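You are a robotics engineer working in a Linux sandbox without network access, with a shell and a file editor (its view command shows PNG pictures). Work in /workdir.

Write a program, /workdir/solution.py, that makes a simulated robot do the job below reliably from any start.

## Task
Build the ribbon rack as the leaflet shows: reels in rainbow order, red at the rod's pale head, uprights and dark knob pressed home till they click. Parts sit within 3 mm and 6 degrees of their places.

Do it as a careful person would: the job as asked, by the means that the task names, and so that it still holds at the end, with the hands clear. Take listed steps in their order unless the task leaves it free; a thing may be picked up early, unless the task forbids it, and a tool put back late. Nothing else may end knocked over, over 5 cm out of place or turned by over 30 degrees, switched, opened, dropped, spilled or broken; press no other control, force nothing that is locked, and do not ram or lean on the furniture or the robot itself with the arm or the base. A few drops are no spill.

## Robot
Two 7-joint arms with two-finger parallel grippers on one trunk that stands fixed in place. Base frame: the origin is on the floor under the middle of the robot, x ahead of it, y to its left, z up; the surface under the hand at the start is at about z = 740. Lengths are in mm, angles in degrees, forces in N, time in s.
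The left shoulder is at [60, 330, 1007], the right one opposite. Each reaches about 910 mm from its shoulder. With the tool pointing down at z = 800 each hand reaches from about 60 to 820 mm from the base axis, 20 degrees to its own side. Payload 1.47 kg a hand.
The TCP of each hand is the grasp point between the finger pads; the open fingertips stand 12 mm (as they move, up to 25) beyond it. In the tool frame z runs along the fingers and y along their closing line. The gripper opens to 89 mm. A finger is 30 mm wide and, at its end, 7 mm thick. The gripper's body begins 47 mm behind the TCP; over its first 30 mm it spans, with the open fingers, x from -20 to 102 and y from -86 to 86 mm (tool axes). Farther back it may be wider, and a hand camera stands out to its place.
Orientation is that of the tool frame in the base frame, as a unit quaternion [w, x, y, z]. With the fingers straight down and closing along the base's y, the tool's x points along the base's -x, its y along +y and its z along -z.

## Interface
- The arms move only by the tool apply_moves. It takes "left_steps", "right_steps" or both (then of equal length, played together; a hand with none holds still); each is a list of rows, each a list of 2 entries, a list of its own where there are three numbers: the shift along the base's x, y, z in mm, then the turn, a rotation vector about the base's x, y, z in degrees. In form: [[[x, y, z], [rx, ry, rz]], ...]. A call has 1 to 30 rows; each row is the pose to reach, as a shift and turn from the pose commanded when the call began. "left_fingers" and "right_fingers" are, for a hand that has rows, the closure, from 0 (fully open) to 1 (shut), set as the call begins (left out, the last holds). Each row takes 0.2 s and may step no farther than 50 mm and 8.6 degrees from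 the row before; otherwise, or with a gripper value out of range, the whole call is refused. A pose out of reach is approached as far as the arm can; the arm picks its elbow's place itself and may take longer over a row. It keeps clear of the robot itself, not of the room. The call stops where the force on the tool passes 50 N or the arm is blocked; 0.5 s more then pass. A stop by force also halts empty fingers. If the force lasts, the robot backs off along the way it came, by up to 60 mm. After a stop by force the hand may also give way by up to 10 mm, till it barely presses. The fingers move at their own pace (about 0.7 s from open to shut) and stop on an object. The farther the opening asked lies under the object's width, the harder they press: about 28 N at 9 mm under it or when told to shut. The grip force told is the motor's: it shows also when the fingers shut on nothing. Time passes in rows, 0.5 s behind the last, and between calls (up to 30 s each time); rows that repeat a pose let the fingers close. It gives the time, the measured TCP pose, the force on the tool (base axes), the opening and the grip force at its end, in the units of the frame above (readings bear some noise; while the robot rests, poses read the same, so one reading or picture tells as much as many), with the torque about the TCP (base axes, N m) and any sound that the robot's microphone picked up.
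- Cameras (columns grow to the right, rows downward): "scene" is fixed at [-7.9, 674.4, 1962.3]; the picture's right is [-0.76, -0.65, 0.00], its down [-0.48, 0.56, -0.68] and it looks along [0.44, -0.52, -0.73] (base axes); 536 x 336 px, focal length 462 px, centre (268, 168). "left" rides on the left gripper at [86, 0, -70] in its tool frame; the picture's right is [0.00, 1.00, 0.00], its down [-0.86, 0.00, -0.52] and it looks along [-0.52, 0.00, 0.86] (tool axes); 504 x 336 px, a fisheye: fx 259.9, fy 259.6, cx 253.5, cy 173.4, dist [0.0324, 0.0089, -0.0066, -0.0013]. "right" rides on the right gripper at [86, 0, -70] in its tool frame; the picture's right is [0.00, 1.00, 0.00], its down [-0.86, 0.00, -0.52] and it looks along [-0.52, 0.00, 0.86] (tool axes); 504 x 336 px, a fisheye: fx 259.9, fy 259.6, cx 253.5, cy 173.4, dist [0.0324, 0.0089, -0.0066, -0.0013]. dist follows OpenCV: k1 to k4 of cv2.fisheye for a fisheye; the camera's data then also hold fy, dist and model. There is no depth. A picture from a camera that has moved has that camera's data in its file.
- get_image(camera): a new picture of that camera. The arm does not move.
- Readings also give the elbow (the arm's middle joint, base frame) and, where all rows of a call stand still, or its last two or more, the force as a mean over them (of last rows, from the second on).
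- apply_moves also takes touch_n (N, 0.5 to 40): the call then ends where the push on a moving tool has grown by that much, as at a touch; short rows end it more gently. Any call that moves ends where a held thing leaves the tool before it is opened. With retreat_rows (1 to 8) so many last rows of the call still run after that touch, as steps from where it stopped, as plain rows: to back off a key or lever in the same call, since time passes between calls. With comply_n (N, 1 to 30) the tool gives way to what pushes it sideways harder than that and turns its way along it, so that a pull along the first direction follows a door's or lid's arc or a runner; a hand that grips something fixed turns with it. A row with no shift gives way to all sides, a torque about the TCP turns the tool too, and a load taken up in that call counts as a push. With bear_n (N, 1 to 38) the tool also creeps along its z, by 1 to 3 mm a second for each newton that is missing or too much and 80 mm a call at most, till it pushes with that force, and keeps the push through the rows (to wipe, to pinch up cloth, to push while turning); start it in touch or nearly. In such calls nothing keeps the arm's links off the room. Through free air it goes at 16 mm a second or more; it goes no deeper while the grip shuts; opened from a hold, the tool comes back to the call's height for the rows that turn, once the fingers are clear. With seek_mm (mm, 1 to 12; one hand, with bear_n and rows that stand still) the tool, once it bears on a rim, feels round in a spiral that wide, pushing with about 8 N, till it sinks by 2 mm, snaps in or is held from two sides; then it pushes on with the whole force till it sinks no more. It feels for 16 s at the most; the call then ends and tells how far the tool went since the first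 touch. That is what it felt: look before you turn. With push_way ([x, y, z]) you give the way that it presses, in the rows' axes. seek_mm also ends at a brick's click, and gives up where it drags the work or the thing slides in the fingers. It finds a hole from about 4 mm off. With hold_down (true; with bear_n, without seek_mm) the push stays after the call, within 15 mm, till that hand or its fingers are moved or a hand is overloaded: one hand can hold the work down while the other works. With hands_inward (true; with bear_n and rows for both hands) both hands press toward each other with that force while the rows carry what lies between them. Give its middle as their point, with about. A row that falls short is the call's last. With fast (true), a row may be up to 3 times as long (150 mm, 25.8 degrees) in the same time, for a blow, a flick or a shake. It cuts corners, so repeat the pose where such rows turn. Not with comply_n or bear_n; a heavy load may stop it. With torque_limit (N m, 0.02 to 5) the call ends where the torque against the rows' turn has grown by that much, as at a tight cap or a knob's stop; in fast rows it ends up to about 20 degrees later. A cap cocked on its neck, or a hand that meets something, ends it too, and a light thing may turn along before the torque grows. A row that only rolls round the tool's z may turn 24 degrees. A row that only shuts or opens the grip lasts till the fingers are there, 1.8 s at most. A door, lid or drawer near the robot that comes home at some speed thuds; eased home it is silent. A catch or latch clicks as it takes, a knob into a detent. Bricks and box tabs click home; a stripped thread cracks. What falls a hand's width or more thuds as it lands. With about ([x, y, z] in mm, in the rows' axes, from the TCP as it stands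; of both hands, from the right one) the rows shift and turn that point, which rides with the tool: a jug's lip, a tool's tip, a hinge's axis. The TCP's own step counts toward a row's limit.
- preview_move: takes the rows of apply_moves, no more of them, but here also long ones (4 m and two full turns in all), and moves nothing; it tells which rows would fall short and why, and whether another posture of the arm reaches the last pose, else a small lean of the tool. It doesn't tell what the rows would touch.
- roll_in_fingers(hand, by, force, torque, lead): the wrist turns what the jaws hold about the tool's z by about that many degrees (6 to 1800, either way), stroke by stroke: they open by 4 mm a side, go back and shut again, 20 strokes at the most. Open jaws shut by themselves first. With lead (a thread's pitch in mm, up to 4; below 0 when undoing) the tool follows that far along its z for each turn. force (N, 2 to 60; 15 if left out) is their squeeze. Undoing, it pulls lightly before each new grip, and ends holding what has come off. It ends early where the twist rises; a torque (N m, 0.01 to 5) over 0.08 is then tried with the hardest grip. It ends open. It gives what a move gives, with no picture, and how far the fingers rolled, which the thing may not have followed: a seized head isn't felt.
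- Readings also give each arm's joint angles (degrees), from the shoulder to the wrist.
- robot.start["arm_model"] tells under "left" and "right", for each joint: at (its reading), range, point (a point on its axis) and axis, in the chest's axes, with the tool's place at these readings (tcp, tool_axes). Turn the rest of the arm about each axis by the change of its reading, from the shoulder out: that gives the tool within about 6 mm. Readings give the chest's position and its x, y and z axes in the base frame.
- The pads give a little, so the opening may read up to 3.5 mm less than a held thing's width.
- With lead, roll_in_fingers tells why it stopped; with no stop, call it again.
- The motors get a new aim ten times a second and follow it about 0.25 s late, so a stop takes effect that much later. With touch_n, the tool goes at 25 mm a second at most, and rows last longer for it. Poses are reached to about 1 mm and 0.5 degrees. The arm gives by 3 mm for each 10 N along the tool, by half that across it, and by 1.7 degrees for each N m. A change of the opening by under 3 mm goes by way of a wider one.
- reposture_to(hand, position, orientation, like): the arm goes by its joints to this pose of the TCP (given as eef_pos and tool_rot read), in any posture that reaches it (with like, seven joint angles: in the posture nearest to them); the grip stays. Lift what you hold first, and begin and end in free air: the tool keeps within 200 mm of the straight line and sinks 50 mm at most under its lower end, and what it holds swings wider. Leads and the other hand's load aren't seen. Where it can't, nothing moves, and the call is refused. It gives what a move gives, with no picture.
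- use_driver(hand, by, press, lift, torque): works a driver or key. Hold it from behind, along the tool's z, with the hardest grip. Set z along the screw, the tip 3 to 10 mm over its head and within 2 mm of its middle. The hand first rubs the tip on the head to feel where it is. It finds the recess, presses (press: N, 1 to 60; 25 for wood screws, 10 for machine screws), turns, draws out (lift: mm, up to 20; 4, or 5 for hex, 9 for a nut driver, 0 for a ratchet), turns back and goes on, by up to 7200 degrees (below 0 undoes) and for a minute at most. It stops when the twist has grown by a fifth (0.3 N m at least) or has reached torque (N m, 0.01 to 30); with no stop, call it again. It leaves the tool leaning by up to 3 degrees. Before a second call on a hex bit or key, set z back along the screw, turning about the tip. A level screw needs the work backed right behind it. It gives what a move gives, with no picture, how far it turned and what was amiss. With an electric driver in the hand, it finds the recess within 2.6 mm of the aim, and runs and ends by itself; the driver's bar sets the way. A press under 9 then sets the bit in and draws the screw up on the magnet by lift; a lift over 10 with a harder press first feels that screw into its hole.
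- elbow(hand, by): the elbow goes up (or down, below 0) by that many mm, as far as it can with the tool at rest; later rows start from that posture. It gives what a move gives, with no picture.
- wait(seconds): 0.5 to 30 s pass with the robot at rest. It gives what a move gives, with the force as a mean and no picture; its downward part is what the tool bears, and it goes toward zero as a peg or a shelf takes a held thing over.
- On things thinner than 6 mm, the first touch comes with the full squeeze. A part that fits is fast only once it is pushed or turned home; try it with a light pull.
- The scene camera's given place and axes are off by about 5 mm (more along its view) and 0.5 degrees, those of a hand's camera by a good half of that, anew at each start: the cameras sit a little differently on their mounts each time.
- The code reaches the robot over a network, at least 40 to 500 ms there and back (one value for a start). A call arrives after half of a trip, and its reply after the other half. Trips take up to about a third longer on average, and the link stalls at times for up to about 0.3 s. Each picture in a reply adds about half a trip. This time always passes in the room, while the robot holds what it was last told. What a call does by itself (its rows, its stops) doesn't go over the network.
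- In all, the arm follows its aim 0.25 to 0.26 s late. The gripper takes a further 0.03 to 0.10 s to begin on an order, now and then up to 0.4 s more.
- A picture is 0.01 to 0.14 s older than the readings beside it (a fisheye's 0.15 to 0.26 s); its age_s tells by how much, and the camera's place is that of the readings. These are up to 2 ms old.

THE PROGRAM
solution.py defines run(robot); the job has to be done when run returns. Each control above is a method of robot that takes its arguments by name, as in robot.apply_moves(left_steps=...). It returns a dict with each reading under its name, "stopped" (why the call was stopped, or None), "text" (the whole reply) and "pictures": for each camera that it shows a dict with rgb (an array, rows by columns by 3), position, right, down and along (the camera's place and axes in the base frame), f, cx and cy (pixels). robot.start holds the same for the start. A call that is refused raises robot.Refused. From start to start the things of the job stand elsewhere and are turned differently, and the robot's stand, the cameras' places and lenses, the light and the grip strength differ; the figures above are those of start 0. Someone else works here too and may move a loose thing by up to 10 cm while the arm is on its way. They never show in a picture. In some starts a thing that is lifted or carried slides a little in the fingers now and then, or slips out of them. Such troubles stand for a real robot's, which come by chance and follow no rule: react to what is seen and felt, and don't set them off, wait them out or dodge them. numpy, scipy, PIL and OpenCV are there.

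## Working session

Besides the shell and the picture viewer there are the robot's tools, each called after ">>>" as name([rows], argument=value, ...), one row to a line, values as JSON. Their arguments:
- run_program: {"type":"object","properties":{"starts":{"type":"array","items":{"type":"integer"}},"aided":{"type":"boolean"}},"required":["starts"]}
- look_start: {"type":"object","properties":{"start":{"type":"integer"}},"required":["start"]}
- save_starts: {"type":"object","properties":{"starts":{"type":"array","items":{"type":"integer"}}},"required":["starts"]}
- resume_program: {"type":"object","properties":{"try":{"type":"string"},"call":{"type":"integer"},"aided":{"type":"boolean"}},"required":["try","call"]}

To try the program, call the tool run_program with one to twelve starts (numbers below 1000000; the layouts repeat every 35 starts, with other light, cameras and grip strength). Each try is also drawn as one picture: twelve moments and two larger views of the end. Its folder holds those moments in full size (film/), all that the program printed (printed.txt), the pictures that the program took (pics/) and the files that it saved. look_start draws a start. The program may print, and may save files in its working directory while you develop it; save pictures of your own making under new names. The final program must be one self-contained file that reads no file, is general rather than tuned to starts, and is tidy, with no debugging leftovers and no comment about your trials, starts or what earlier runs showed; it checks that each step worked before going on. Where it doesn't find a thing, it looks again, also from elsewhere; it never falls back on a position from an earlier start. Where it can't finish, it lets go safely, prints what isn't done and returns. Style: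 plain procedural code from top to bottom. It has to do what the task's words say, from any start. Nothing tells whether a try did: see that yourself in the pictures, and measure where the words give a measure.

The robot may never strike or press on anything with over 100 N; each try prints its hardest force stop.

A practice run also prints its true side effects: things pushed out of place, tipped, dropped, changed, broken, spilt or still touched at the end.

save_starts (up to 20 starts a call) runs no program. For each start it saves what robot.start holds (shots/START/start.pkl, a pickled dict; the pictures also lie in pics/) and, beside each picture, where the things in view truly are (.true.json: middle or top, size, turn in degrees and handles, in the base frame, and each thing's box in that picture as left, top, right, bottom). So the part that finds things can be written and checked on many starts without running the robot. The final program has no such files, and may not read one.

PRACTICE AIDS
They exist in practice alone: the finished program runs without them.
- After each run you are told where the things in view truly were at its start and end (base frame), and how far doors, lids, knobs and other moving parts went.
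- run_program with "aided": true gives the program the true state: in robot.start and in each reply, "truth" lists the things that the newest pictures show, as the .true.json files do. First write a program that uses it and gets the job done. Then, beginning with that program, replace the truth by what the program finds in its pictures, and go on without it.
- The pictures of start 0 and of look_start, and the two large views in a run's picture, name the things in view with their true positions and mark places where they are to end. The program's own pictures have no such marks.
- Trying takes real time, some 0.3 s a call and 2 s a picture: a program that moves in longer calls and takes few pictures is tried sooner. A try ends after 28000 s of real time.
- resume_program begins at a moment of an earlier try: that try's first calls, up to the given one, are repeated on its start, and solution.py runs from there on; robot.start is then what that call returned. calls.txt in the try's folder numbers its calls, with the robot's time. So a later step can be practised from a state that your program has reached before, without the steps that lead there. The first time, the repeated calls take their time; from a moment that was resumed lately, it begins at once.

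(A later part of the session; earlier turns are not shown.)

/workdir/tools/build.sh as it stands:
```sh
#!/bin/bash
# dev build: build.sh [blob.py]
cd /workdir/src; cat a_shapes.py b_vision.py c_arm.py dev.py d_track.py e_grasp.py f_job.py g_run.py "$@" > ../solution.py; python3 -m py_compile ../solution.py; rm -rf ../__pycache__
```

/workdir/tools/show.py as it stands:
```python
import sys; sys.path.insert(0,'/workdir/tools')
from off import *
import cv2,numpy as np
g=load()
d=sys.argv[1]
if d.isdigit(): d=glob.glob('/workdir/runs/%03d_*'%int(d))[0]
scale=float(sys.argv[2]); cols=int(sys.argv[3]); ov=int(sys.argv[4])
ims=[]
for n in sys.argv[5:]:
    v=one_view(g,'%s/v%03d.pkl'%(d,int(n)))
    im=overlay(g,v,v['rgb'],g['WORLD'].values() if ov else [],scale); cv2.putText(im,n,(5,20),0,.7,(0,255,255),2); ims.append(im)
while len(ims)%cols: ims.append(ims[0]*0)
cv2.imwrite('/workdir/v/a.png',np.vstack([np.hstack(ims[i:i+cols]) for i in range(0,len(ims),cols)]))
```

>>> run_program(starts=[15,10,6,33], aided=true)

```text
start 15: the program ran to its end; ended at 264 s after 90 calls; force stops 0; side effects: none; picture: runs/033_start15/film.png
truly, at the start (base frame, mm): ribbon rack base middle [663.0, 50.0, 769.0], turned -90.0 degrees; ribbon rod middle [552.0, 261.0, 774.0], turned 0.0 degrees; red ribbon reel middle [619.0, -328.0, 758.0], turned -37.0 degrees; orange ribbon reel middle [434.0, 47.0, 752.0], turned -71.0 degrees; yellow ribbon reel middle [723.0, -150.0, 761.0], turned -90.0 degrees; green ribbon reel middle [521.0, -205.0, 761.0], turned -2.0 degrees; blue ribbon reel middle [892.0, -208.0, 752.0], turned -51.0 degrees; purple ribbon reel middle [606.0, -147.0, 761.0], turned -122.0 degrees; walnut upright middle [723.0, 328.0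, 790.0], turned -90.0 degrees; walnut upright middle [723.0, 272.0, 790.0], turned -90.0 degrees; walnut end knob middle [551.0, -51.0, 758.0], turned 178.0 degrees; pink baby t-shirt middle [677.0, -446.0, 773.0]; rod cradle middle [553.0, 270.0, 762.0], turned -90.0 degrees; grey project board middle [623.0, 50.0, 744.0], turned -90.0 degrees
truly, at the end (base frame, mm): ribbon rack base middle [663.0, 50.0, 769.0], turned -90.0 degrees; ribbon rod middle [552.0, 261.0, 774.0], turned 0.0 degrees; red ribbon reel middle [619.0, -328.0, 758.0], turned -37.0 degrees; orange ribbon reel middle [434.0, 47.0, 752.0], turned -71.0 degrees; yellow ribbon reel middle [723.0, -150.0, 761.0], turned -90.0 degrees; green ribbon reel middle [521.0, -205.0, 761.0], turned -2.0 degrees; blue ribbon reel middle [892.0, -208.0, 752.0], turned -51.0 degrees; purple ribbon reel middle [606.0, -147.0, 761.0], turned -122.0 degrees; walnut upright middle [723.0, 328.0, 790.0], turned -90.0 degrees; walnut upright middle [723.0, 272.0, 790.0], turned -90.0 degrees; walnut end knob middle [551.0, -51.0, 758.0], turned 178.0 degrees; rod cradle middle [553.0, 270.0, 762.0], turned -90.0 degrees; pink baby t-shirt middle [677.0, -446.0, 773.0]
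Not done: set_base (base), fit_upright (upright 2), fit_upright (upright 1), set_reel (red), set_reel (orange), set_reel (yellow), set_reel (green), set_reel (blue), set_reel (purple), start_rod (rod), push_rod_home (rod), fit_knob (knob), spread_reels (base), check_rack (base); survey only: red [ 619. -328.  758.]; orange [433.  47. 750.]; yellow [ 723. -150.  762.]; green [ 521. -206.  761.]; blue [ 892. -208.  754.]; purple [ 606. -147.  762.]; knob [551. -51. 759.].

start 10: the program ran to its end; ended at 194 s after 78 calls; force stops 0; side effects: none; picture: runs/033_start10/film.png
truly, at the start (base frame, mm): ribbon rack base middle [663.0, 50.0, 769.0], turned -90.0 degrees; ribbon rod middle [552.0, 261.0, 774.0], turned 0.0 degrees; red ribbon reel middle [626.0, -345.0, 752.0], turned 90.0 degrees; orange ribbon reel middle [572.0, 5.0, 761.0], turned 12.0 degrees; yellow ribbon reel middle [719.0, -136.0, 761.0], turned 38.0 degrees; green ribbon reel middle [509.0, -228.0, 761.0], turned -133.0 degrees; blue ribbon reel middle [800.0, -296.0, 758.0], turned -44.0 degrees; purple ribbon reel middle [628.0, -140.0, 761.0], turned -90.0 degrees; walnut upright middle [723.0, 328.0, 790.0], turned -90.0 degrees; walnut upright middle [723.0, 272.0, 790.0], turned -90.0 degrees; walnut end knob middle [560.0, -64.0, 758.0], turned 56.0 degrees; rod cradle middle [553.0, 270.0, 762.0], turned -90.0 degrees; grey project board middle [623.0, 50.0, 744.0], turned -90.0 degrees; upright holder middle [723.0, 300.0, 758.0], turned -90.0 degrees
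truly, at the end (base frame, mm): ribbon rack base middle [663.0, 50.0, 769.0], turned -90.0 degrees; ribbon rod middle [552.0, 261.0, 774.0], turned 0.0 degrees; red ribbon reel middle [626.0, -345.0, 752.0], turned 90.0 degrees; orange ribbon reel middle [572.0, 5.0, 761.0], turned 12.0 degrees; yellow ribbon reel middle [719.0, -136.0, 761.0], turned 38.0 degrees; green ribbon reel middle [509.0, -228.0, 761.0], turned -133.0 degrees; blue ribbon reel middle [800.0, -296.0, 758.0], turned -44.0 degrees; purple ribbon reel middle [628.0, -140.0, 761.0], turned -90.0 degrees; walnut upright middle [723.0, 328.0, 790.0], turned -90.0 degrees; walnut upright middle [723.0, 272.0, 790.0], turned -90.0 degrees; walnut end knob middle [560.0, -64.0, 758.0], turned 56.0 degrees; rod cradle middle [553.0, 270.0, 762.0], turned -90.0 degrees; pink baby t-shirt middle [677.0, -446.0, 773.0]
Not done: set_base (base), fit_upright (upright 2), fit_upright (upright 1), set_reel (red), set_reel (orange), set_reel (yellow), set_reel (green), set_reel (blue), set_reel (purple), start_rod (rod), push_rod_home (rod), fit_knob (knob), spread_reels (base), check_rack (base); survey only: red [ 625. -344.  754.]; orange [571.   6. 761.]; yellow [ 719. -136.  762.]; green [ 509. -227.  762.]; blue [ 800. -296.  758.]; purple [ 627. -140.  762.]; knob [559. -64. 758.].

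start 6: the program ran to its end; ended at 195 s after 78 calls; force stops 0; side effects: none; picture: runs/033_start6/film.png
truly, at the start (base frame, mm): ribbon rack base middle [663.0, 50.0, 769.0], turned -90.0 degrees; ribbon rod middle [552.0, 261.0, 774.0], turned 0.0 degrees; red ribbon reel middle [618.0, -296.0, 761.0], turned -76.0 degrees; orange ribbon reel middle [470.0, -1.0, 761.0], turned -77.0 degrees; yellow ribbon reel middle [703.0, -178.0, 761.0], turned 87.0 degrees; green ribbon reel middle [457.0, -201.0, 760.0], turned -142.0 degrees; blue ribbon reel middle [801.0, -351.0, 752.0], turned -102.0 degrees; purple ribbon reel middle [628.0, -140.0, 761.0], turned -90.0 degrees; walnut upright middle [723.0, 328.0, 790.0], turned -90.0 degrees; walnut upright middle [723.0, 272.0, 790.0], turned -90.0 degrees; walnut end knob middle [398.0, -28.0, 749.0], turned -96.0 degrees; rod cradle middle [553.0, 270.0, 762.0], turned -90.0 degrees; grey project board middle [623.0, 50.0, 744.0], turned -90.0 degrees; upright holder middle [723.0, 300.0, 758.0], turned -90.0 degrees
truly, at the end (base frame, mm): ribbon rack base middle [663.0, 50.0, 769.0], turned -90.0 degrees; ribbon rod middle [552.0, 261.0, 774.0], turned 0.0 degrees; red ribbon reel middle [618.0, -296.0, 761.0], turned -76.0 degrees; orange ribbon reel middle [470.0, -1.0, 761.0], turned -77.0 degrees; yellow ribbon reel middle [703.0, -178.0, 761.0], turned 87.0 degrees; green ribbon reel middle [457.0, -201.0, 760.0], turned -142.0 degrees; blue ribbon reel middle [801.0, -351.0, 752.0], turned -102.0 degrees; purple ribbon reel middle [628.0, -140.0, 761.0], turned -90.0 degrees; walnut upright middle [723.0, 328.0, 790.0], turned -90.0 degrees; walnut upright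 middle [723.0, 272.0, 790.0], turned -90.0 degrees; walnut end knob middle [398.0, -28.0, 749.0], turned -96.0 degrees; rod cradle middle [553.0, 270.0, 762.0], turned -90.0 degrees; pink baby t-shirt middle [677.0, -446.0, 773.0]
Not done: set_base (base), fit_upright (upright 2), fit_upright (upright 1), set_reel (red), set_reel (orange), set_reel (yellow), set_reel (green), set_reel (blue), set_reel (purple), start_rod (rod), push_rod_home (rod), fit_knob (knob), spread_reels (base), check_rack (base); survey only: red [ 618. -296.  760.]; orange [469.   0. 760.]; yellow [ 703. -177.  761.]; green [ 455. -201.  758.]; blue [ 801. -350.  752.]; purple [ 628. -139.  761.]; knob [396. -28. 746.].

start 33: the program ran to its end; ended at 219 s after 78 calls; force stops 0; side effects: none; picture: runs/033_start33/film.png
truly, at the start (base frame, mm): ribbon rack base middle [598.0, 84.0, 769.0], turned -1.0 degrees; ribbon rod middle [552.0, 261.0, 774.0], turned 0.0 degrees; red ribbon reel middle [637.0, -302.0, 761.0], turned 162.0 degrees; orange ribbon reel middle [530.0, -15.0, 761.0], turned 101.0 degrees; yellow ribbon reel middle [723.0, -150.0, 761.0], turned -90.0 degrees; green ribbon reel middle [488.0, -222.0, 761.0], turned 53.0 degrees; blue ribbon reel middle [728.0, -250.0, 761.0], turned -90.0 degrees; purple ribbon reel middle [628.0, -140.0, 761.0], turned -90.0 degrees; walnut upright middle [723.0, 328.0, 790.0], turned -90.0 degrees; walnut upright middle [723.0, 272.0, 790.0], turned -90.0 degrees; walnut end knob middle [404.0, 30.0, 749.0], turned 89.0 degrees; rod cradle middle [553.0, 270.0, 762.0], turned -90.0 degrees; grey project board middle [623.0, 50.0, 744.0], turned -90.0 degrees; upright holder middle [723.0, 300.0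, 758.0], turned -90.0 degrees; yellow baby t-shirt middle [676.0, 555.0, 772.0]
truly, at the end (base frame, mm): ribbon rack base middle [598.0, 84.0, 769.0], turned -1.0 degrees; ribbon rod middle [552.0, 261.0, 774.0], turned 0.0 degrees; red ribbon reel middle [637.0, -302.0, 761.0], turned 162.0 degrees; orange ribbon reel middle [530.0, -15.0, 761.0], turned 101.0 degrees; yellow ribbon reel middle [723.0, -150.0, 761.0], turned -90.0 degrees; green ribbon reel middle [488.0, -222.0, 761.0], turned 53.0 degrees; blue ribbon reel middle [728.0, -250.0, 761.0], turned -90.0 degrees; purple ribbon reel middle [628.0, -140.0, 761.0], turned -90.0 degrees; walnut upright middle [723.0, 328.0, 790.0], turned -90.0 degrees; walnut upright middle [723.0, 272.0, 790.0], turned -90.0 degrees; walnut end knob middle [404.0, 30.0, 749.0], turned 89.0 degrees; rod cradle middle [553.0, 270.0, 762.0], turned -90.0 degrees; pink baby t-shirt middle [677.0, -446.0, 773.0]
Not done: set_base (base), fit_upright (upright 2), fit_upright (upright 1), set_reel (red), set_reel (orange), set_reel (yellow), set_reel (green), set_reel (blue), set_reel (purple), start_rod (rod), push_rod_home (rod), fit_knob (knob), spread_reels (base), check_rack (base); survey only: red [ 636. -301.  762.]; orange [529. -15. 762.]; yellow [ 722. -150.  761.]; green [ 487. -221.  762.]; blue [ 727. -250.  762.]; purple [ 627. -140.  761.]; knob [405.  30. 753.].
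```

```bash
cd /workdir && tools/build.sh
```

```text
(no output)
```

>>> run_program(starts=[124,125,126,127,128,129,130,131,132,133,134,135], aided=true)

```text
start 124: the program ran to its end; ended at 547 s after 345 calls; force stops 0; side effects: none; picture: runs/034_start124/film.png
truly, at the start (base frame, mm): ribbon rack base middle [663.0, 50.0, 769.0], turned -90.0 degrees; ribbon rod middle [552.0, 261.0, 774.0], turned 0.0 degrees; red ribbon reel middle [618.0, -289.0, 761.0], turned -172.0 degrees; orange ribbon reel middle [566.0, 22.0, 761.0], turned -118.0 degrees; yellow ribbon reel middle [705.0, -150.0, 761.0], turned -13.0 degrees; green ribbon reel middle [518.0, -219.0, 761.0], turned -48.0 degrees; blue ribbon reel middle [772.0, -274.0, 761.0], turned 51.0 degrees; purple ribbon reel middle [628.0, -140.0, 761.0], turned -90.0 degrees; walnut upright middle [723.0, 328.0, 790.0], turned -90.0 degrees; walnut upright middle [723.0, 272.0, 790.0], turned -90.0 degrees; walnut end knob middle [567.0, -78.0, 758.0], turned 73.0 degrees; rod cradle middle [553.0, 270.0, 762.0], turned -90.0 degrees; grey project board middle [623.0, 50.0, 744.0], turned -90.0 degrees
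truly, at the end (base frame, mm): ribbon rack base middle [666.0, 54.0, 769.0], turned -90.0 degrees; ribbon rod middle [666.0, 57.0, 808.0], turned 0.0 degrees; red ribbon reel middle [666.0, 119.0, 808.0], turned -180.0 degrees; orange ribbon reel middle [666.0, 94.0, 808.0], turned -180.0 degrees; yellow ribbon reel middle [666.0, 68.0, 808.0], turned 0.0 degrees; green ribbon reel middle [666.0, 40.0, 808.0], turned 0.0 degrees; blue ribbon reel middle [666.0, 15.0, 808.0], turned 0.0 degrees; purple ribbon reel middle [666.0, -10.0, 808.0], turned -180.0 degrees; walnut upright middle [666.0, 139.0, 792.0], turned -90.0 degrees; walnut upright middle [666.0, -31.0, 792.0], turned -90.0 degrees; walnut end knob middle [666.0, -47.0, 808.0], turned 0.0 degrees; rod cradle middle [553.0, 270.0, 762.0], turned -90.0 degrees; pink baby t-shirt middle [677.0, -447.0, 773.0]
The ribbon rack is built.

start 125: the program ran to its end; ended at 623 s after 344 calls; force stops 0; side effects: none; picture: runs/034_start125/film.png
truly, at the start (base frame, mm): ribbon rack base middle [640.0, 95.0, 769.0], turned 91.0 degrees; ribbon rod middle [552.0, 261.0, 774.0], turned 0.0 degrees; red ribbon reel middle [637.0, -301.0, 761.0], turned 164.0 degrees; orange ribbon reel middle [524.0, 35.0, 761.0], turned 160.0 degrees; yellow ribbon reel middle [710.0, -124.0, 761.0], turned 102.0 degrees; green ribbon reel middle [509.0, -202.0, 761.0], turned 57.0 degrees; blue ribbon reel middle [771.0, -235.0, 761.0], turned -161.0 degrees; purple ribbon reel middle [632.0, -154.0, 761.0], turned -176.0 degrees; walnut upright middle [723.0, 328.0, 790.0], turned -90.0 degrees; walnut upright middle [723.0, 272.0, 790.0], turned -90.0 degrees; walnut end knob middle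 [505.0, -53.0, 758.0], turned 135.0 degrees; rod cradle middle [553.0, 270.0, 762.0], turned -90.0 degrees; grey project board middle [623.0, 50.0, 744.0], turned -90.0 degrees; upright holder middle [723.0, 300.0, 758.0], turned -90.0 degrees
truly, at the end (base frame, mm): ribbon rack base middle [643.0, 97.0, 769.0], turned 92.0 degrees; ribbon rod middle [643.0, 100.0, 808.0], turned 2.0 degrees; red ribbon reel middle [641.0, 162.0, 808.0], turned -178.0 degrees; orange ribbon reel middle [642.0, 137.0, 808.0], turned -178.0 degrees; yellow ribbon reel middle [642.0, 110.0, 808.0], turned 2.0 degrees; green ribbon reel middle [643.0, 85.0, 808.0], turned 2.0 degrees; blue ribbon reel middle [644.0, 57.0, 808.0], turned -178.0 degrees; purple ribbon reel middle [645.0, 32.0, 808.0], turned -178.0 degrees; walnut upright middle [640.0, 182.0, 792.0], turned -88.0 degrees; walnut upright middle [645.0, 12.0, 792.0], turned -89.0 degrees; walnut end knob middle [645.0, -5.0, 808.0], turned -178.0 degrees; rod cradle middle [553.0, 270.0, 762.0], turned -90.0 degrees; pink baby t-shirt middle [677.0, -446.0, 773.0]
The ribbon rack is built.

start 126: the program ran to its end; ended at 653 s after 332 calls; force stops 0; side effects: none; picture: runs/034_start126/film.png
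truly, at the start (base frame, mm): ribbon rack base middle [663.0, 50.0, 769.0], turned -90.0 degrees; ribbon rod middle [552.0, 261.0, 774.0], turned 0.0 degrees; red ribbon reel middle [608.0, -287.0, 761.0], turned 136.0 degrees; orange ribbon reel middle [447.0, -24.0, 758.0], turned 178.0 degrees; yellow ribbon reel middle [682.0, -150.0, 761.0], turned 137.0 degrees; green ribbon reel middle [444.0, -203.0, 758.0], turned -172.0 degrees; blue ribbon reel middle [806.0, -350.0, 752.0], turned 71.0 degrees; purple ribbon reel middle [583.0, -173.0, 761.0], turned 25.0 degrees; walnut upright middle [723.0, 328.0, 790.0], turned -90.0 degrees; walnut upright middle [723.0, 272.0, 790.0], turned -90.0 degrees; walnut end knob middle [556.0, -51.0, 758.0], turned -65.0 degrees; rod cradle middle [553.0, 270.0, 762.0], turned -90.0 degrees; grey project board middle [623.0, 50.0, 744.0], turned -90.0 degrees; upright holder middle [723.0, 300.0, 758.0], turned -90.0 degrees
truly, at the end (base frame, mm): ribbon rack base middle [666.0, 53.0, 769.0], turned -90.0 degrees; ribbon rod middle [666.0, 57.0, 808.0], turned 0.0 degrees; red ribbon reel middle [666.0, 117.0, 808.0], turned 0.0 degrees; orange ribbon reel middle [666.0, 92.0, 808.0], turned 180.0 degrees; yellow ribbon reel middle [666.0, 67.0, 808.0], turned 0.0 degrees; green ribbon reel middle [666.0, 39.0, 808.0], turned 180.0 degrees; blue ribbon reel middle [666.0, 14.0, 808.0], turned 0.0 degrees; purple ribbon reel middle [665.0, -11.0, 808.0], turned 0.0 degrees; walnut upright middle [666.0, 138.0, 792.0], turned -90.0 degrees; walnut upright middle [665.0, -32.0, 792.0], turned -90.0 degrees; walnut end knob middle [665.0, -48.0, 808.0], turned 0.0 degrees; rod cradle middle [552.0, 270.0, 762.0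], turned -90.0 degrees; pink baby t-shirt middle [677.0, -446.0, 773.0]
The ribbon rack is built.

start 127: the program ran to its end; ended at 594 s after 361 calls; force stops 0; side effects: none; picture: runs/034_start127/film.png
truly, at the start (base frame, mm): ribbon rack base middle [705.0, 33.0, 769.0], turned -93.0 degrees; ribbon rod middle [552.0, 261.0, 774.0], turned 0.0 degrees; red ribbon reel middle [584.0, -288.0, 761.0], turned 74.0 degrees; orange ribbon reel middle [560.0, 12.0, 761.0], turned -3.0 degrees; yellow ribbon reel middle [723.0, -150.0, 761.0], turned -90.0 degrees; green ribbon reel middle [453.0, -212.0, 759.0], turned -92.0 degrees; blue ribbon reel middle [758.0, -232.0, 761.0], turned -36.0 degrees; purple ribbon reel middle [580.0, -172.0, 761.0], turned 105.0 degrees; walnut upright middle [723.0, 328.0, 790.0], turned -90.0 degrees; walnut upright middle [723.0, 272.0, 790.0], turned -90.0 degrees; walnut end knob middle [466.0, -62.0, 758.0], turned 46.0 degrees; rod cradle middle [553.0, 270.0, 762.0], turned -90.0 degrees; grey project board middle [623.0, 50.0, 744.0], turned -90.0 degrees; upright holder middle [723.0, 300.0, 758.0], turned -90.0 degrees
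truly, at the end (base frame, mm): ribbon rack base middle [709.0, 39.0, 769.0], turned -93.0 degrees; ribbon rod middle [709.0, 43.0, 808.0], turned -3.0 degrees; red ribbon reel middle [712.0, 104.0, 808.0], turned -3.0 degrees; orange ribbon reel middle [711.0, 79.0, 808.0], turned -3.0 degrees; yellow ribbon reel middle [710.0, 54.0, 808.0], turned 177.0 degrees; green ribbon reel middle [708.0, 25.0, 808.0], turned -3.0 degrees; blue ribbon reel middle [707.0, 0.0, 808.0], turned -3.0 degrees; purple ribbon reel middle [706.0, -26.0, 808.0], turned -3.0 degrees; walnut upright middle [713.0, 124.0, 792.0], turned -93.0 degrees; walnut upright middle [704.0, -46.0, 792.0], turned -93.0 degrees; walnut end knob middle [704.0, -62.0, 808.0], turned -3.0 degrees; rod cradle middle [553.0, 270.0, 762.0], turned -90.0 degrees; pink baby t-shirt middle [677.0, -446.0, 773.0]
The ribbon rack is built.

start 128: the program ran to its end; ended at 592 s after 370 calls; force stops 0; side effects: none; picture: runs/034_start128/film.png
truly, at the start (base frame, mm): ribbon rack base middle [663.0, 50.0, 769.0], turned -90.0 degrees; ribbon rod middle [552.0, 261.0, 774.0], turned 0.0 degrees; red ribbon reel middle [626.0, -225.0, 761.0], turned -91.0 degrees; orange ribbon reel middle [538.0, 10.0, 761.0], turned -90.0 degrees; yellow ribbon reel middle [723.0, -150.0, 761.0], turned -90.0 degrees; green ribbon reel middle [501.0, -159.0, 761.0], turned 179.0 degrees; blue ribbon reel middle [772.0, -228.0, 761.0], turned -97.0 degrees; purple ribbon reel middle [625.0, -120.0, 761.0], turned 52.0 degrees; walnut upright middle [723.0, 328.0, 790.0], turned -90.0 degrees; walnut upright middle [723.0, 272.0, 790.0], turned -90.0 degrees; walnut end knob middle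 [432.0, 76.0, 749.0], turned 72.0 degrees; rod cradle middle [553.0, 270.0, 762.0], turned -90.0 degrees
truly, at the end (base frame, mm): ribbon rack base middle [665.0, 56.0, 769.0], turned -90.0 degrees; ribbon rod middle [665.0, 60.0, 808.0], turned 0.0 degrees; red ribbon reel middle [665.0, 123.0, 808.0], turned -180.0 degrees; orange ribbon reel middle [665.0, 97.0, 808.0], turned -180.0 degrees; yellow ribbon reel middle [665.0, 69.0, 808.0], turned -180.0 degrees; green ribbon reel middle [666.0, 44.0, 808.0], turned -180.0 degrees; blue ribbon reel middle [666.0, 19.0, 808.0], turned -180.0 degrees; purple ribbon reel middle [666.0, -10.0, 808.0], turned 0.0 degrees; walnut upright middle [665.0, 141.0, 792.0], turned -90.0 degrees; walnut upright middle [666.0, -29.0, 792.0], turned -90.0 degrees; walnut end knob middle [666.0, -45.0, 808.0], turned 0.0 degrees; rod cradle middle [553.0, 270.0, 762.0], turned -90.0 degrees; pink baby t-shirt middle [677.0, -446.0, 773.0]
The ribbon rack is built.

start 129: the program ran to its end; ended at 741 s after 459 calls; force stops 0; side effects: none; picture: runs/034_start129/film.png
truly, at the start (base frame, mm): ribbon rack base middle [648.0, -2.0, 769.0], turned -99.0 degrees; ribbon rod middle [552.0, 211.0, 774.0], turned 0.0 degrees; red ribbon reel middle [669.0, -272.0, 761.0], turned -34.0 degrees; orange ribbon reel middle [457.0, -50.0, 760.0], turned -44.0 degrees; yellow ribbon reel middle [709.0, -173.0, 761.0], turned -157.0 degrees; green ribbon reel middle [514.0, -197.0, 761.0], turned -138.0 degrees; blue ribbon reel middle [767.0, -299.0, 761.0], turned -159.0 degrees; purple ribbon reel middle [628.0, -190.0, 761.0], turned -90.0 degrees; walnut upright middle [723.0, 278.0,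 790.0], turned -90.0 degrees; walnut upright middle [723.0, 222.0, 790.0], turned -90.0 degrees; walnut end knob middle [535.0, -105.0, 758.0], turned -120.0 degrees; rod cradle middle [553.0, 220.0, 762.0], turned -90.0 degrees
truly, at the end (base frame, mm): ribbon rack base middle [652.0, 2.0, 769.0], turned -99.0 degrees; ribbon rod middle [653.0, 5.0, 808.0], turned -9.0 degrees; red ribbon reel middle [662.0, 67.0, 808.0], turned 171.0 degrees; orange ribbon reel middle [658.0, 42.0, 808.0], turned -9.0 degrees; yellow ribbon reel middle [654.0, 15.0, 808.0], turned -9.0 degrees; green ribbon reel middle [650.0, -12.0, 808.0], turned 171.0 degrees; blue ribbon reel middle [646.0, -36.0, 808.0], turned 171.0 degrees; purple ribbon reel middle [642.0, -61.0, 808.0], turned -9.0 degrees; walnut upright middle [665.0, 86.0, 792.0], turned -99.0 degrees; walnut upright middle [639.0, -82.0, 792.0], turned -99.0 degrees; walnut end knob middle [637.0, -98.0, 808.0], turned 171.0 degrees; rod cradle middle [553.0, 220.0, 762.0], turned -90.0 degrees; pink baby t-shirt middle [677.0, -496.0, 773.0]; yellow baby t-shirt middle [676.0, 505.0, 772.0]
Trouble with the base: the reels do not stay at their places
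The ribbon rack is built.

start 130: the program ran to its end; ended at 691 s after 406 calls; force stops 0; side effects: none; picture: runs/034_start130/film.png
truly, at the start (base frame, mm): ribbon rack base middle [685.0, 108.0, 769.0], turned 80.0 degrees; ribbon rod middle [552.0, 261.0, 774.0], turned 0.0 degrees; red ribbon reel middle [578.0, -240.0, 761.0], turned 75.0 degrees; orange ribbon reel middle [456.0, -12.0, 760.0], turned 72.0 degrees; yellow ribbon reel middle [747.0, -154.0, 761.0], turned 74.0 degrees; green ribbon reel middle [485.0, -189.0, 761.0], turned 146.0 degrees; blue ribbon reel middle [733.0, -315.0, 761.0], turned -14.0 degrees; purple ribbon reel middle [599.0, -150.0, 761.0], turned 168.0 degrees; walnut upright middle [723.0, 328.0, 790.0], turned -90.0 degrees; walnut upright middle [723.0, 272.0, 790.0], turned -90.0 degrees; walnut end knob middle [452.0, -107.0, 754.0], turned 68.0 degrees; yellow baby t-shirt middle [676.0, 554.0, 772.0]
truly, at the end (base frame, mm): ribbon rack base middle [688.0, 115.0, 769.0], turned 81.0 degrees; ribbon rod middle [689.0, 118.0, 808.0], turned -9.0 degrees; red ribbon reel middle [699.0, 180.0, 808.0], turned -9.0 degrees; orange ribbon reel middle [695.0, 156.0, 808.0], turned -9.0 degrees; yellow ribbon reel middle [691.0, 131.0, 808.0], turned -9.0 degrees; green ribbon reel middle [686.0, 102.0, 808.0], turned 171.0 degrees; blue ribbon reel middle [682.0, 75.0, 808.0], turned -9.0 degrees; purple ribbon reel middle [678.0, 50.0, 808.0], turned 171.0 degrees; walnut upright middle [702.0, 198.0, 792.0], turned -99.0 degrees; walnut upright middle [674.0, 31.0, 792.0], turned -99.0 degrees; walnut end knob middle [672.0, 15.0, 808.0], turned 171.0 degrees; rod cradle middle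 [551.0, 270.0, 762.0], turned -90.0 degrees; pink baby t-shirt middle [677.0, -447.0, 773.0]
Trouble with the base: the green is not at its place
Trouble with the base: the green is not at its place
Trouble with the base: the orange is not at its place
The ribbon rack is built.

start 131: the program ran to its end; ended at 565 s after 364 calls; force stops 0; side effects: none; picture: runs/034_start131/film.png
truly, at the start (base frame, mm): ribbon rack base middle [663.0, 50.0, 769.0], turned -90.0 degrees; ribbon rod middle [552.0, 261.0, 774.0], turned 0.0 degrees; red ribbon reel middle [615.0, -240.0, 761.0], turned -67.0 degrees; orange ribbon reel middle [496.0, 14.0, 761.0], turned 169.0 degrees; yellow ribbon reel middle [738.0, -141.0, 761.0], turned -33.0 degrees; green ribbon reel middle [538.0, -170.0, 761.0], turned -90.0 degrees; blue ribbon reel middle [761.0, -263.0, 761.0], turned -122.0 degrees; purple ribbon reel middle [628.0, -140.0, 761.0], turned -90.0 degrees; walnut upright middle [723.0, 328.0, 790.0], turned -90.0 degrees; walnut upright middle [723.0, 272.0, 790.0], turned -90.0 degrees; walnut end knob middle [474.0, -111.0, 758.0], turned 48.0 degrees; pink baby t-shirt middle [677.0, -446.0, 773.0]; rod cradle middle [553.0, 270.0, 762.0], turned -90.0 degrees; grey project board middle [623.0, 50.0, 744.0], turned -90.0 degrees
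truly, at the end (base frame, mm): ribbon rack base middle [665.0, 53.0, 769.0], turned -90.0 degrees; ribbon rod middle [665.0, 56.0, 808.0], turned 0.0 degrees; red ribbon reel middle [664.0, 118.0, 808.0], turned -180.0 degrees; orange ribbon reel middle [664.0, 93.0, 808.0], turned -180.0 degrees; yellow ribbon reel middle [665.0, 68.0, 808.0], turned -180.0 degrees; green ribbon reel middle [665.0, 40.0, 808.0], turned -180.0 degrees; blue ribbon reel middle [665.0, 15.0, 808.0], turned -180.0 degrees; purple ribbon reel middle [665.0, -12.0, 808.0], turned -180.0 degrees; walnut upright middle [664.0, 138.0, 792.0], turned -89.0 degrees; walnut upright middle [665.0, -32.0, 792.0], turned -90.0 degrees; walnut end knob middle [666.0, -48.0, 808.0], turned 0.0 degrees; rod cradle middle [553.0, 270.0, 762.0], turned -90.0 degrees; pink baby t-shirt middle [677.0, -446.0, 773.0]
The ribbon rack is built.

start 132: the program ran to its end; ended at 691 s after 411 calls; force stops 0; side effects: none; picture: runs/034_start132/film.png
truly, at the start (base frame, mm): ribbon rack base middle [663.0, 50.0, 769.0], turned -90.0 degrees; ribbon rod middle [552.0, 261.0, 774.0], turned 0.0 degrees; red ribbon reel middle [604.0, -296.0, 761.0], turned -119.0 degrees; orange ribbon reel middle [478.0, -25.0, 761.0], turned -88.0 degrees; yellow ribbon reel middle [723.0, -150.0, 761.0], turned -90.0 degrees; green ribbon reel middle [506.0, -151.0, 761.0], turned 13.0 degrees; blue ribbon reel middle [748.0, -329.0, 758.0], turned 104.0 degrees; purple ribbon reel middle [619.0, -145.0, 761.0], turned -47.0 degrees; walnut upright middle [723.0, 328.0, 790.0], turned -90.0 degrees; walnut upright middle [723.0, 272.0, 790.0], turned -90.0 degrees; walnut end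 knob middle [564.0, -65.0, 758.0], turned 178.0 degrees; rod cradle middle [553.0, 270.0, 762.0], turned -90.0 degrees; grey project board middle [623.0, 50.0, 744.0], turned -90.0 degrees; upright holder middle [723.0, 300.0, 758.0], turned -90.0 degrees
truly, at the end (base frame, mm): ribbon rack base middle [666.0, 56.0, 769.0], turned -90.0 degrees; ribbon rod middle [665.0, 60.0, 808.0], turned 0.0 degrees; red ribbon reel middle [665.0, 122.0, 808.0], turned -180.0 degrees; orange ribbon reel middle [665.0, 95.0, 808.0], turned -180.0 degrees; yellow ribbon reel middle [665.0, 70.0, 808.0], turned -180.0 degrees; green ribbon reel middle [665.0, 43.0, 808.0], turned 0.0 degrees; blue ribbon reel middle [666.0, 17.0, 808.0], turned -180.0 degrees; purple ribbon reel middle [666.0, -8.0, 808.0], turned -180.0 degrees; walnut upright middle [665.0, 141.0, 792.0], turned -90.0 degrees; walnut upright middle [666.0, -29.0, 792.0], turned -90.0 degrees; walnut end knob middle [666.0, -44.0, 808.0], turned -180.0 degrees; rod cradle middle [552.0, 270.0, 762.0], turned -90.0 degrees; pink baby t-shirt middle [677.0, -446.0, 773.0]
The ribbon rack is built.

start 133: the program ran to its end; ended at 740 s after 380 calls; force stops 0; side effects: none; picture: runs/034_start133/film.png
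truly, at the start (base frame, mm): ribbon rack base middle [669.0, 70.0, 769.0], turned -111.0 degrees; ribbon rod middle [552.0, 261.0, 774.0], turned 0.0 degrees; red ribbon reel middle [570.0, -308.0, 761.0], turned 108.0 degrees; orange ribbon reel middle [483.0, 6.0, 761.0], turned -163.0 degrees; yellow ribbon reel middle [706.0, -154.0, 761.0], turned 13.0 degrees; green ribbon reel middle [497.0, -175.0, 761.0], turned 52.0 degrees; blue ribbon reel middle [678.0, -318.0, 760.0], turned 164.0 degrees; purple ribbon reel middle [628.0, -140.0, 761.0], turned -90.0 degrees; walnut upright middle [723.0, 328.0, 790.0], turned -90.0 degrees; walnut upright middle [723.0, 272.0, 790.0], turned -90.0 degrees; walnut end knob middle [473.0, -72.0, 758.0], turned -79.0 degrees; rod cradle middle [553.0, 270.0, 762.0], turned -90.0 degrees; grey project board middle [623.0, 50.0, 744.0], turned -90.0 degrees
truly, at the end (base frame, mm): ribbon rack base middle [673.0, 76.0, 769.0], turned -110.0 degrees; ribbon rod middle [674.0, 80.0, 809.0], turned -20.0 degrees; red ribbon reel middle [694.0, 137.0, 808.0], turned -20.0 degrees; orange ribbon reel middle [686.0, 114.0, 808.0], turned 160.0 degrees; yellow ribbon reel middle [678.0, 90.0, 808.0], turned -20.0 degrees; green ribbon reel middle [668.0, 62.0, 808.0], turned -20.0 degrees; blue ribbon reel middle [659.0, 39.0, 808.0], turned 160.0 degrees; purple ribbon reel middle [651.0, 15.0, 808.0], turned 160.0 degrees; walnut upright middle [701.0, 156.0, 792.0], turned -110.0 degrees; walnut upright middle [644.0, -4.0, 792.0], turned -110.0 degrees; walnut end knob middle [639.0, -19.0, 808.0], turned 160.0 degrees; rod cradle middle [551.0, 270.0, 762.0], turned -90.0 degrees; pink baby t-shirt middle [677.0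, -446.0, 773.0]
Trouble with the knob: the knob left the fingers
The ribbon rack is built.

start 134: the program ran to its end; ended at 591 s after 358 calls; force stops 0; side effects: none; picture: runs/034_start134/film.png
truly, at the start (base frame, mm): ribbon rack base middle [678.0, 194.0, 769.0], turned -112.0 degrees; ribbon rod middle [552.0, 361.0, 774.0], turned 0.0 degrees; red ribbon reel middle [558.0, -231.0, 758.0], turned -98.0 degrees; orange ribbon reel middle [538.0, 110.0, 761.0], turned -90.0 degrees; yellow ribbon reel middle [723.0, -50.0, 761.0], turned -90.0 degrees; green ribbon reel middle [516.0, -49.0, 761.0], turned -8.0 degrees; blue ribbon reel middle [697.0, -180.0, 761.0], turned 106.0 degrees; purple ribbon reel middle [601.0, -76.0, 761.0], turned -168.0 degrees; walnut upright middle [723.0, 428.0, 790.0], turned -90.0 degrees; walnut upright middle [723.0, 372.0, 790.0], turned -90.0 degrees; walnut end knob middle [475.0, 75.0, 758.0], turned 139.0 degrees; rod cradle middle [553.0, 370.0, 762.0], turned -90.0 degrees; pink baby t-shirt middle [677.0, -347.0, 773.0]; grey project board middle [623.0, 150.0, 744.0], turned -90.0 degrees
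truly, at the end (base frame, mm): ribbon rack base middle [681.0, 197.0, 769.0], turned -111.0 degrees; ribbon rod middle [682.0, 200.0, 808.0], turned -21.0 degrees; red ribbon reel middle [704.0, 256.0, 808.0], turned -22.0 degrees; orange ribbon reel middle [695.0, 233.0, 808.0], turned 159.0 degrees; yellow ribbon reel middle [686.0, 209.0, 808.0], turned 159.0 degrees; green ribbon reel middle [676.0, 184.0, 808.0], turned -21.0 degrees; blue ribbon reel middle [667.0, 160.0, 808.0], turned -21.0 degrees; purple ribbon reel middle [658.0, 137.0, 808.0], turned 159.0 degrees; walnut upright middle [712.0, 276.0, 792.0], turned -111.0 degrees; walnut upright middle [650.0, 118.0, 792.0], turned -111.0 degrees; walnut end knob middle [644.0, 103.0, 808.0], turned -22.0 degrees; rod cradle middle [551.0, 370.0, 762.0], turned -91.0 degrees; pink baby t-shirt middle [677.0, -347.0, 773.0]; grey project board middle [623.0, 150.0, 744.0], turned -90.0 degrees
The ribbon rack is built.

start 135: the program ran to its end; ended at 643 s after 368 calls; force stops 0; side effects: none; picture: runs/034_start135/film.png
truly, at the start (base frame, mm): ribbon rack base middle [681.0, 23.0, 769.0], turned -103.0 degrees; ribbon rod middle [552.0, 261.0, 774.0], turned 0.0 degrees; red ribbon reel middle [576.0, -283.0, 761.0], turned -69.0 degrees; orange ribbon reel middle [525.0, 4.0, 761.0], turned 143.0 degrees; yellow ribbon reel middle [723.0, -150.0, 761.0], turned -90.0 degrees; green ribbon reel middle [478.0, -148.0, 761.0], turned 162.0 degrees; blue ribbon reel middle [701.0, -241.0, 761.0], turned 103.0 degrees; purple ribbon reel middle [597.0, -151.0, 761.0], turned -167.0 degrees; walnut upright middle [723.0, 328.0, 790.0], turned -90.0 degrees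; walnut upright middle [723.0, 272.0, 790.0], turned -90.0 degrees; walnut end knob middle [455.0, 78.0, 755.0], turned -82.0 degrees; yellow baby t-shirt middle [676.0, 555.0, 772.0]; grey project board middle [623.0, 50.0, 744.0], turned -90.0 degrees; pink baby t-shirt middle [677.0, -446.0, 773.0]
truly, at the end (base frame, mm): ribbon rack base middle [685.0, 28.0, 769.0], turned -103.0 degrees; ribbon rod middle [686.0, 32.0, 808.0], turned -13.0 degrees; red ribbon reel middle [700.0, 93.0, 808.0], turned 167.0 degrees; orange ribbon reel middle [694.0, 67.0, 808.0], turned 167.0 degrees; yellow ribbon reel middle [688.0, 41.0, 808.0], turned 167.0 degrees; green ribbon reel middle [683.0, 17.0, 808.0], turned 167.0 degrees; blue ribbon reel middle [676.0, -10.0, 808.0], turned -13.0 degrees; purple ribbon reel middle [671.0, -35.0, 808.0], turned 167.0 degrees; walnut upright middle [704.0, 111.0, 792.0], turned -103.0 degrees; walnut upright middle [666.0, -54.0, 792.0], turned -103.0 degrees; walnut end knob middle [662.0, -70.0, 808.0], turned -13.0 degrees; rod cradle middle [553.0, 270.0, 762.0], turned -90.0 degrees; pink baby t-shirt middle [677.0, -446.0, 773.0]
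The ribbon rack is built.
```

```bash
cd /workdir && for s in 130 129; do echo "== $s"; grep -n "saved" runs/034_start$s/log.txt | tail -4; awk '/== saved s12/{f=1} f' runs/034_start$s/log.txt | cut -c1-190 | head -70; done; sed -n '/^def spread_reels/,/^def check_rack/p' src/f_job.py | grep '#dev'
```

```text
== 130
112:[283] == saved s10
118:[296] == saved s11
126:[322] == saved s12
135:[356] == saved s13
[322] == saved s12
[331] fit base q 0.84 1 by [2.07 5.96 0.37] [-0.    0.    0.66]
[331] reels [ 59.16  34.24   9.48 -14.62 -39.6  -64.65] [0.8  0.87 0.82 0.88 0.88 0.84]
[337] slid 21.977826749600524 4.5 [ 0.34  0.34 -0.3 ] F[ 1.4 -0.1  1.5] T[ 0.03 -0.01  0.02] gap 54.9
[342] fit base q 0.86 1 by [ 0.2   0.03 -0.16] [-0.    0.    0.02]
[342] reels [ 63.09  38.1   10.48 -14.69 -39.81 -64.88] [0.84 0.88 0.8  0.9  0.91 0.85]
[349] slid -2.1863526243022022 3.0 [ 0.29 -0.24 -0.3 ] F[-0.1 -2.5  0.4] T[-0.03  0.01  0.  ] gap 55.5
[354] fit base q 0.83 1 by [0.   1.12 0.08] [-0.    0.   -0.05]
[354] reels [ 65.15  40.08  12.87 -12.39 -39.75 -64.93] [0.78 0.89 0.81 0.82 0.86 0.81]
[356] == saved s13
[362] fit base q 0.79 1 by [0.02 0.07 0.02] [-0.   -0.    0.16]
[362] reels [ 66.73  41.64  15.57  -9.21 -39.45 -65.28] [0.79 0.83 0.8  0.76 0.79 0.87]
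[362] fit upright 1 q 0.74 1 by [-0.17  0.04  0.04] [-0.16  0.18  0.31]
[362] upright 1 [-85.01   0.25  60.38] rot[-0.3 -0.1  0.4]
[362] fit upright 2 q 0.76 1 by [ 0.14 -0.43 -0.19] [ 0.09  0.18 -0.09]
[362] upright 2 [84.71 -0.15 59.34] rot[-0.5  0.2 -0.1]
[362] fit knob q 0.66 1 by [-0.27  0.51  0.16] [ 0.36 -0.06  0.13]
[362] knob [-101.04    0.35   59.66] rot[ 0.  -0.4  0.1]
[362] TROUBLE base the green is not at its place
[371] fit holder q 0.85 1 by [ 0.01 -0.52  0.22] [-0.02  0.    0.05]
[371] fit cradle q 0.74 1 by [-0.09 -0.36 -0.22] [ 0.07 -0.04  0.41]
[376] fit base q 0.87 1 by [-0.14  0.06 -0.08] [-0.   -0.   -0.06]
[376] reels [ 66.56  41.69  15.72  -9.22 -39.8  -64.95] [0.81 0.83 0.81 0.76 0.8  0.82]
[376] fit upright 1 q 0.69 1 by [0.06 0.13 0.04] [-0.21 -0.02  0.19]
[376] upright 1 [-84.88   0.21  60.42] rot[-0.4  0.1  0.6]
[376] fit upright 2 q 0.70 1 by [-0.03 -0.01  0.13] [ 0.25  0.22 -0.01]
[376] upright 2 [84.69 -0.12 59.47] rot[-0.2 -0.  -0.2]
[376] fit knob q 0.70 1 by [0.09 0.06 0.  ] [ 0.39 -0.06  0.  ]
[376] knob [-100.96    0.27   59.66] rot[ 0.  -0.8  0.1]
[376] TROUBLE base the green is not at its place
[385] fit holder q 0.84 1 by [ 0.   -0.34  0.24] [ 0.    0.03 -0.07]
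[385] fit cradle q 0.75 1 by [ 0.04 -0.35  0.24] [-0.02  0.04  0.23]
[390] fit base q 0.87 1 by [ 0.16 -0.13 -0.11] [-0. -0.  0.]
[390] reels [ 66.82  41.99  15.77 -13.24 -39.42 -65.19] [0.82 0.85 0.8  0.78 0.79 0.81]
[390] fit upright 1 q 0.69 1 by [ 0.03 -0.13 -0.04] [-0.08 -0.02 -0.05]
[390] upright 1 [-85.     0.16  60.38] rot[-0.4  0.2  0.6]
[390] fit upright 2 q 0.70 1 by [ 0.15  0.19 -0.07] [ 0.07  0.18 -0.11]
[390] upright 2 [84.91 -0.24 59.4 ] rot[-0.  -0.1 -0.3]
[390] fit knob q 0.72 1 by [ 0.13 -0.05 -0.01] [ 0.16 -0.03  0.15]
[390] knob [-100.99    0.13   59.65] rot[ 0.  -0.9  0.3]
[390] TROUBLE base the orange is not at its place
[398] fit holder q 0.81 1 by [-0.01  0.42 -0.32] [-0.05  0.    0.06]
[398] fit cradle q 0.74 1 by [-0.08  0.7  -0.33] [ 0.09 -0.12  0.12]
[403] fit base q 0.84 1 by [-0.09  0.06  0.06] [-0.    0.    0.07]
[403] reels [ 66.63  41.83  15.66 -13.17 -39.61 -65.  ] [0.82 0.84 0.79 0.76 0.79 0.81]
[403] fit upright 1 q 0.67 1 by [-0.07  0.04  0.33] [-0.02 -0.01 -0.14]
[403] upright 1 [-84.97   0.24  60.72] rot[-0.4  0.2  0.4]
[403] fit upright 2 q 0.69 1 by [-0.14 -0.17  0.07] [-0.02  0.03 -0.14]
[403] upright 2 [84.71 -0.13 59.47] rot[-0.  -0.1 -0.4]
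[403] fit knob q 0.69 1 by [-0.19  0.14  0.11] [ 0.21 -0.04  0.11]
[403] knob [-100.88    0.34   59.77] rot[-0.  -1.1  0.4]
[406] END 690.9 cpu 102
== 129
112:[263] == saved s10
119:[277] == saved s11
127:[307] == saved s12
166:[448] == saved s13
[307] == saved s12
[316] fit base q 0.86 1 by [2.15 4.57 0.08] [ 0.   -0.    0.28]
[316] reels [ 58.69  33.83   9.5  -15.16 -40.25 -65.37] [0.81 0.85 0.84 0.9  0.9  0.8 ]
[322] slid -2.661850011800169 4.0 [ 0.52 -0.15 -0.  ] F[ 0.1 -0.5 -0.4] T[-0.01  0.    0.  ] gap 55.4
[327] fit base q 0.85 1 by [ 0.02  0.11 -0.27] [0.   0.   0.01]
[327] reels [ 62.68  37.79  13.58 -11.23 -40.34 -65.51] [0.78 0.83 0.84 0.88 0.83 0.84]
[333] slid -53.006910253624795 1.0 [-0.04 -0.71  0.1 ] F[ 1.  -0.7  0. ] T[ 0.04  0.02 -0.01] gap 56.0
[338] fit base q 0.85 1 by [ 0.22 -0.04 -0.04] [ 0.   -0.    0.01]
[338] reels [ 64.01  38.66  13.73 -11.3  -42.43 -64.26] [0.8  0.85 0.87 0.85 0.75 0.85]
[343] slid -76.76233459959857 0.5 [-0.12  0.39 -0.1 ] F[-2.  -0.1  0.7] T[-0.02  0.04  0.06] gap 55.0
[348] fit base q 0.86 1 by [-0.03 -0.04  0.08] [ 0.   -0.   -0.02]
[348] reels [ 64.21  38.74  13.45 -11.13 -42.29 -63.93] [0.79 0.84 0.87 0.86 0.74 0.8 ]
[352] slid -76.43202448941767 0.5 [ 0.08  0.49 -0.  ] F[ 0.3 -0.3 -0.1] T[ 0.    0.02 -0.01] gap 55.7
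[357] fit base q 0.86 1 by [ 0.06 -0.08  0.  ] [ 0.   -0.    0.03]
[357] reels [ 63.86  38.88  13.88 -11.1  -42.35 -63.8 ] [0.78 0.84 0.88 0.87 0.73 0.79]
[365] slid -76.29676002684215 0.5 [ 0.58 -0.01  0.2 ] F[0.3 0.1 0.7] T[ 0.01  0.   -0.01] gap 55.7
[370] fit base q 0.86 1 by [ 0.12  0.06 -0.12] [ 0.   -0.   -0.01]
[370] reels [ 64.1   38.71  13.95 -11.01 -41.79 -63.25] [0.78 0.84 0.87 0.87 0.71 0.77]
[374] slid -75.74565125802467 0.5 [0.08 0.49 0.  ] F[ 0.2 -0.2  0.8] T[ 0.02 -0.02  0.01] gap 55.7
[379] fit base q 0.87 1 by [-0.19 -0.02 -0.06] [ 0. -0.  0.]
[379] reels [ 64.54  38.76  13.62 -11.15 -36.29 -63.28] [0.79 0.83 0.87 0.91 0.73 0.78]
[386] slid -23.790234593606954 -3.0 [ 0.74  0.34 -0.9 ] F[-0.1 -0.3 -0.6] T[ 0.02 -0.01  0.01] gap 55.5
[391] fit base q 0.86 1 by [-0.11  0.01  0.26] [ 0.   -0.   -0.01]
[391] reels [ 63.86  38.07  13.64 -14.6  -44.54 -66.48] [0.8  0.83 0.82 0.79 0.77 0.86]
[396] slid -78.98091714378006 2.5 [0.29 0.17 0.  ] F[ 0.6  0.5 -0.3] T[0.   0.01 0.02] gap 55.6
[398] TROUBLE base the reels do not stay at their places
[406] fit holder q 0.84 1 by [-0.14 -0.33 -0.16] [-0.04 -0.06  0.01]
[406] fit cradle q 0.75 1 by [ 0.83 -0.94  0.32] [-0.01  0.01  0.4 ]
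[413] fit base q 0.86 1 by [-0.14 -0.06 -0.24] [ 0.   -0.    0.01]
[413] reels [ 63.35  38.07  11.38 -13.77 -38.99 -64.1 ] [0.79 0.85 0.78 0.87 0.88 0.79]
[419] slid 23.883362915651517 1.5 [0.13 0.18 0.3 ] F[ 0.3 -0.8  0.1] T[-0.02  0.04 -0.02] gap 55.8
[424] fit base q 0.87 1 by [-0.08  0.12  0.29] [-0.    0.   -0.01]
[424] reels [ 64.93  39.86  16.14 -13.78 -39.01 -64.16] [0.82 0.87 0.86 0.89 0.89 0.88]
[432] slid 52.359097746525606 -1.0 [ 0.25  1.21 -0.  ] F[0.2 0.1 0. ] T[ 0.01 -0.01 -0.01] gap 55.3
[437] fit base q 0.88 1 by [ 0.2   0.07 -0.32] [-0. -0. -0.]
[437] reels [ 62.71  37.24  13.51 -14.   -39.12 -64.34] [0.79 0.85 0.84 0.87 0.89 0.84]
[441] slid 49.74236639465579 2.0 [0.31 0.08 0.  ] F[ 0.2  0.  -0.1] T[-0.01 -0.01 -0.01] gap 55.6
[446] fit base q 0.88 1 by [-0.16 -0.12  0.29] [-0.    0.    0.05]
[446] reels [ 64.33  40.6   13.11 -13.95 -39.01 -64.19] [0.81 0.83 0.87 0.86 0.89 0.85]
[448] == saved s13
[454] fit base q 0.81 1 by [ 0.35 -0.04  0.01] [ 0.   -0.   -0.04]
[454] reels [ 66.12  41.06  13.13 -13.93 -38.91 -64.16] [0.8  0.8  0.84 0.77 0.87 0.76]
[454] fit upright 1 q 0.62 1 by [0.07 0.33 0.05] [ 0.22 -0.07  0.16]
[454] upright 1 [-84.83   0.17  60.31] rot[-0.2 -0.2  0.4]
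[454] fit upright 2 q 0.74 1 by [-0.07 -0.52 -0.08] [-0.04  0.26 -0.12]
[454] upright 2 [84.62  0.13 59.92] rot[-0.2  0.  -0.5]
[454] fit knob q 0.74 1 by [ 0.13  0.26 -0.08] [ 0.2  -0.03 -0.04]
[454] knob [-101.22   -0.09   59.42] rot[-0.  -0.2 -0. ]
[458] END 741.2 cpu 131
        note('slid', x, shift, goal - place_of(hand), dev_force(hand))  #dev
```

```bash
cd /workdir && export OMP_NUM_THREADS=1 OPENBLAS_NUM_THREADS=1; ls runs/034_start130/v3[56]*; python3 tools/show.py runs/034_start130 1.5 2 0 353 354 361 362
```

```text
runs/034_start130/v353.pkl
runs/034_start130/v354.pkl
runs/034_start130/v361.pkl
runs/034_start130/v362.pkl
```

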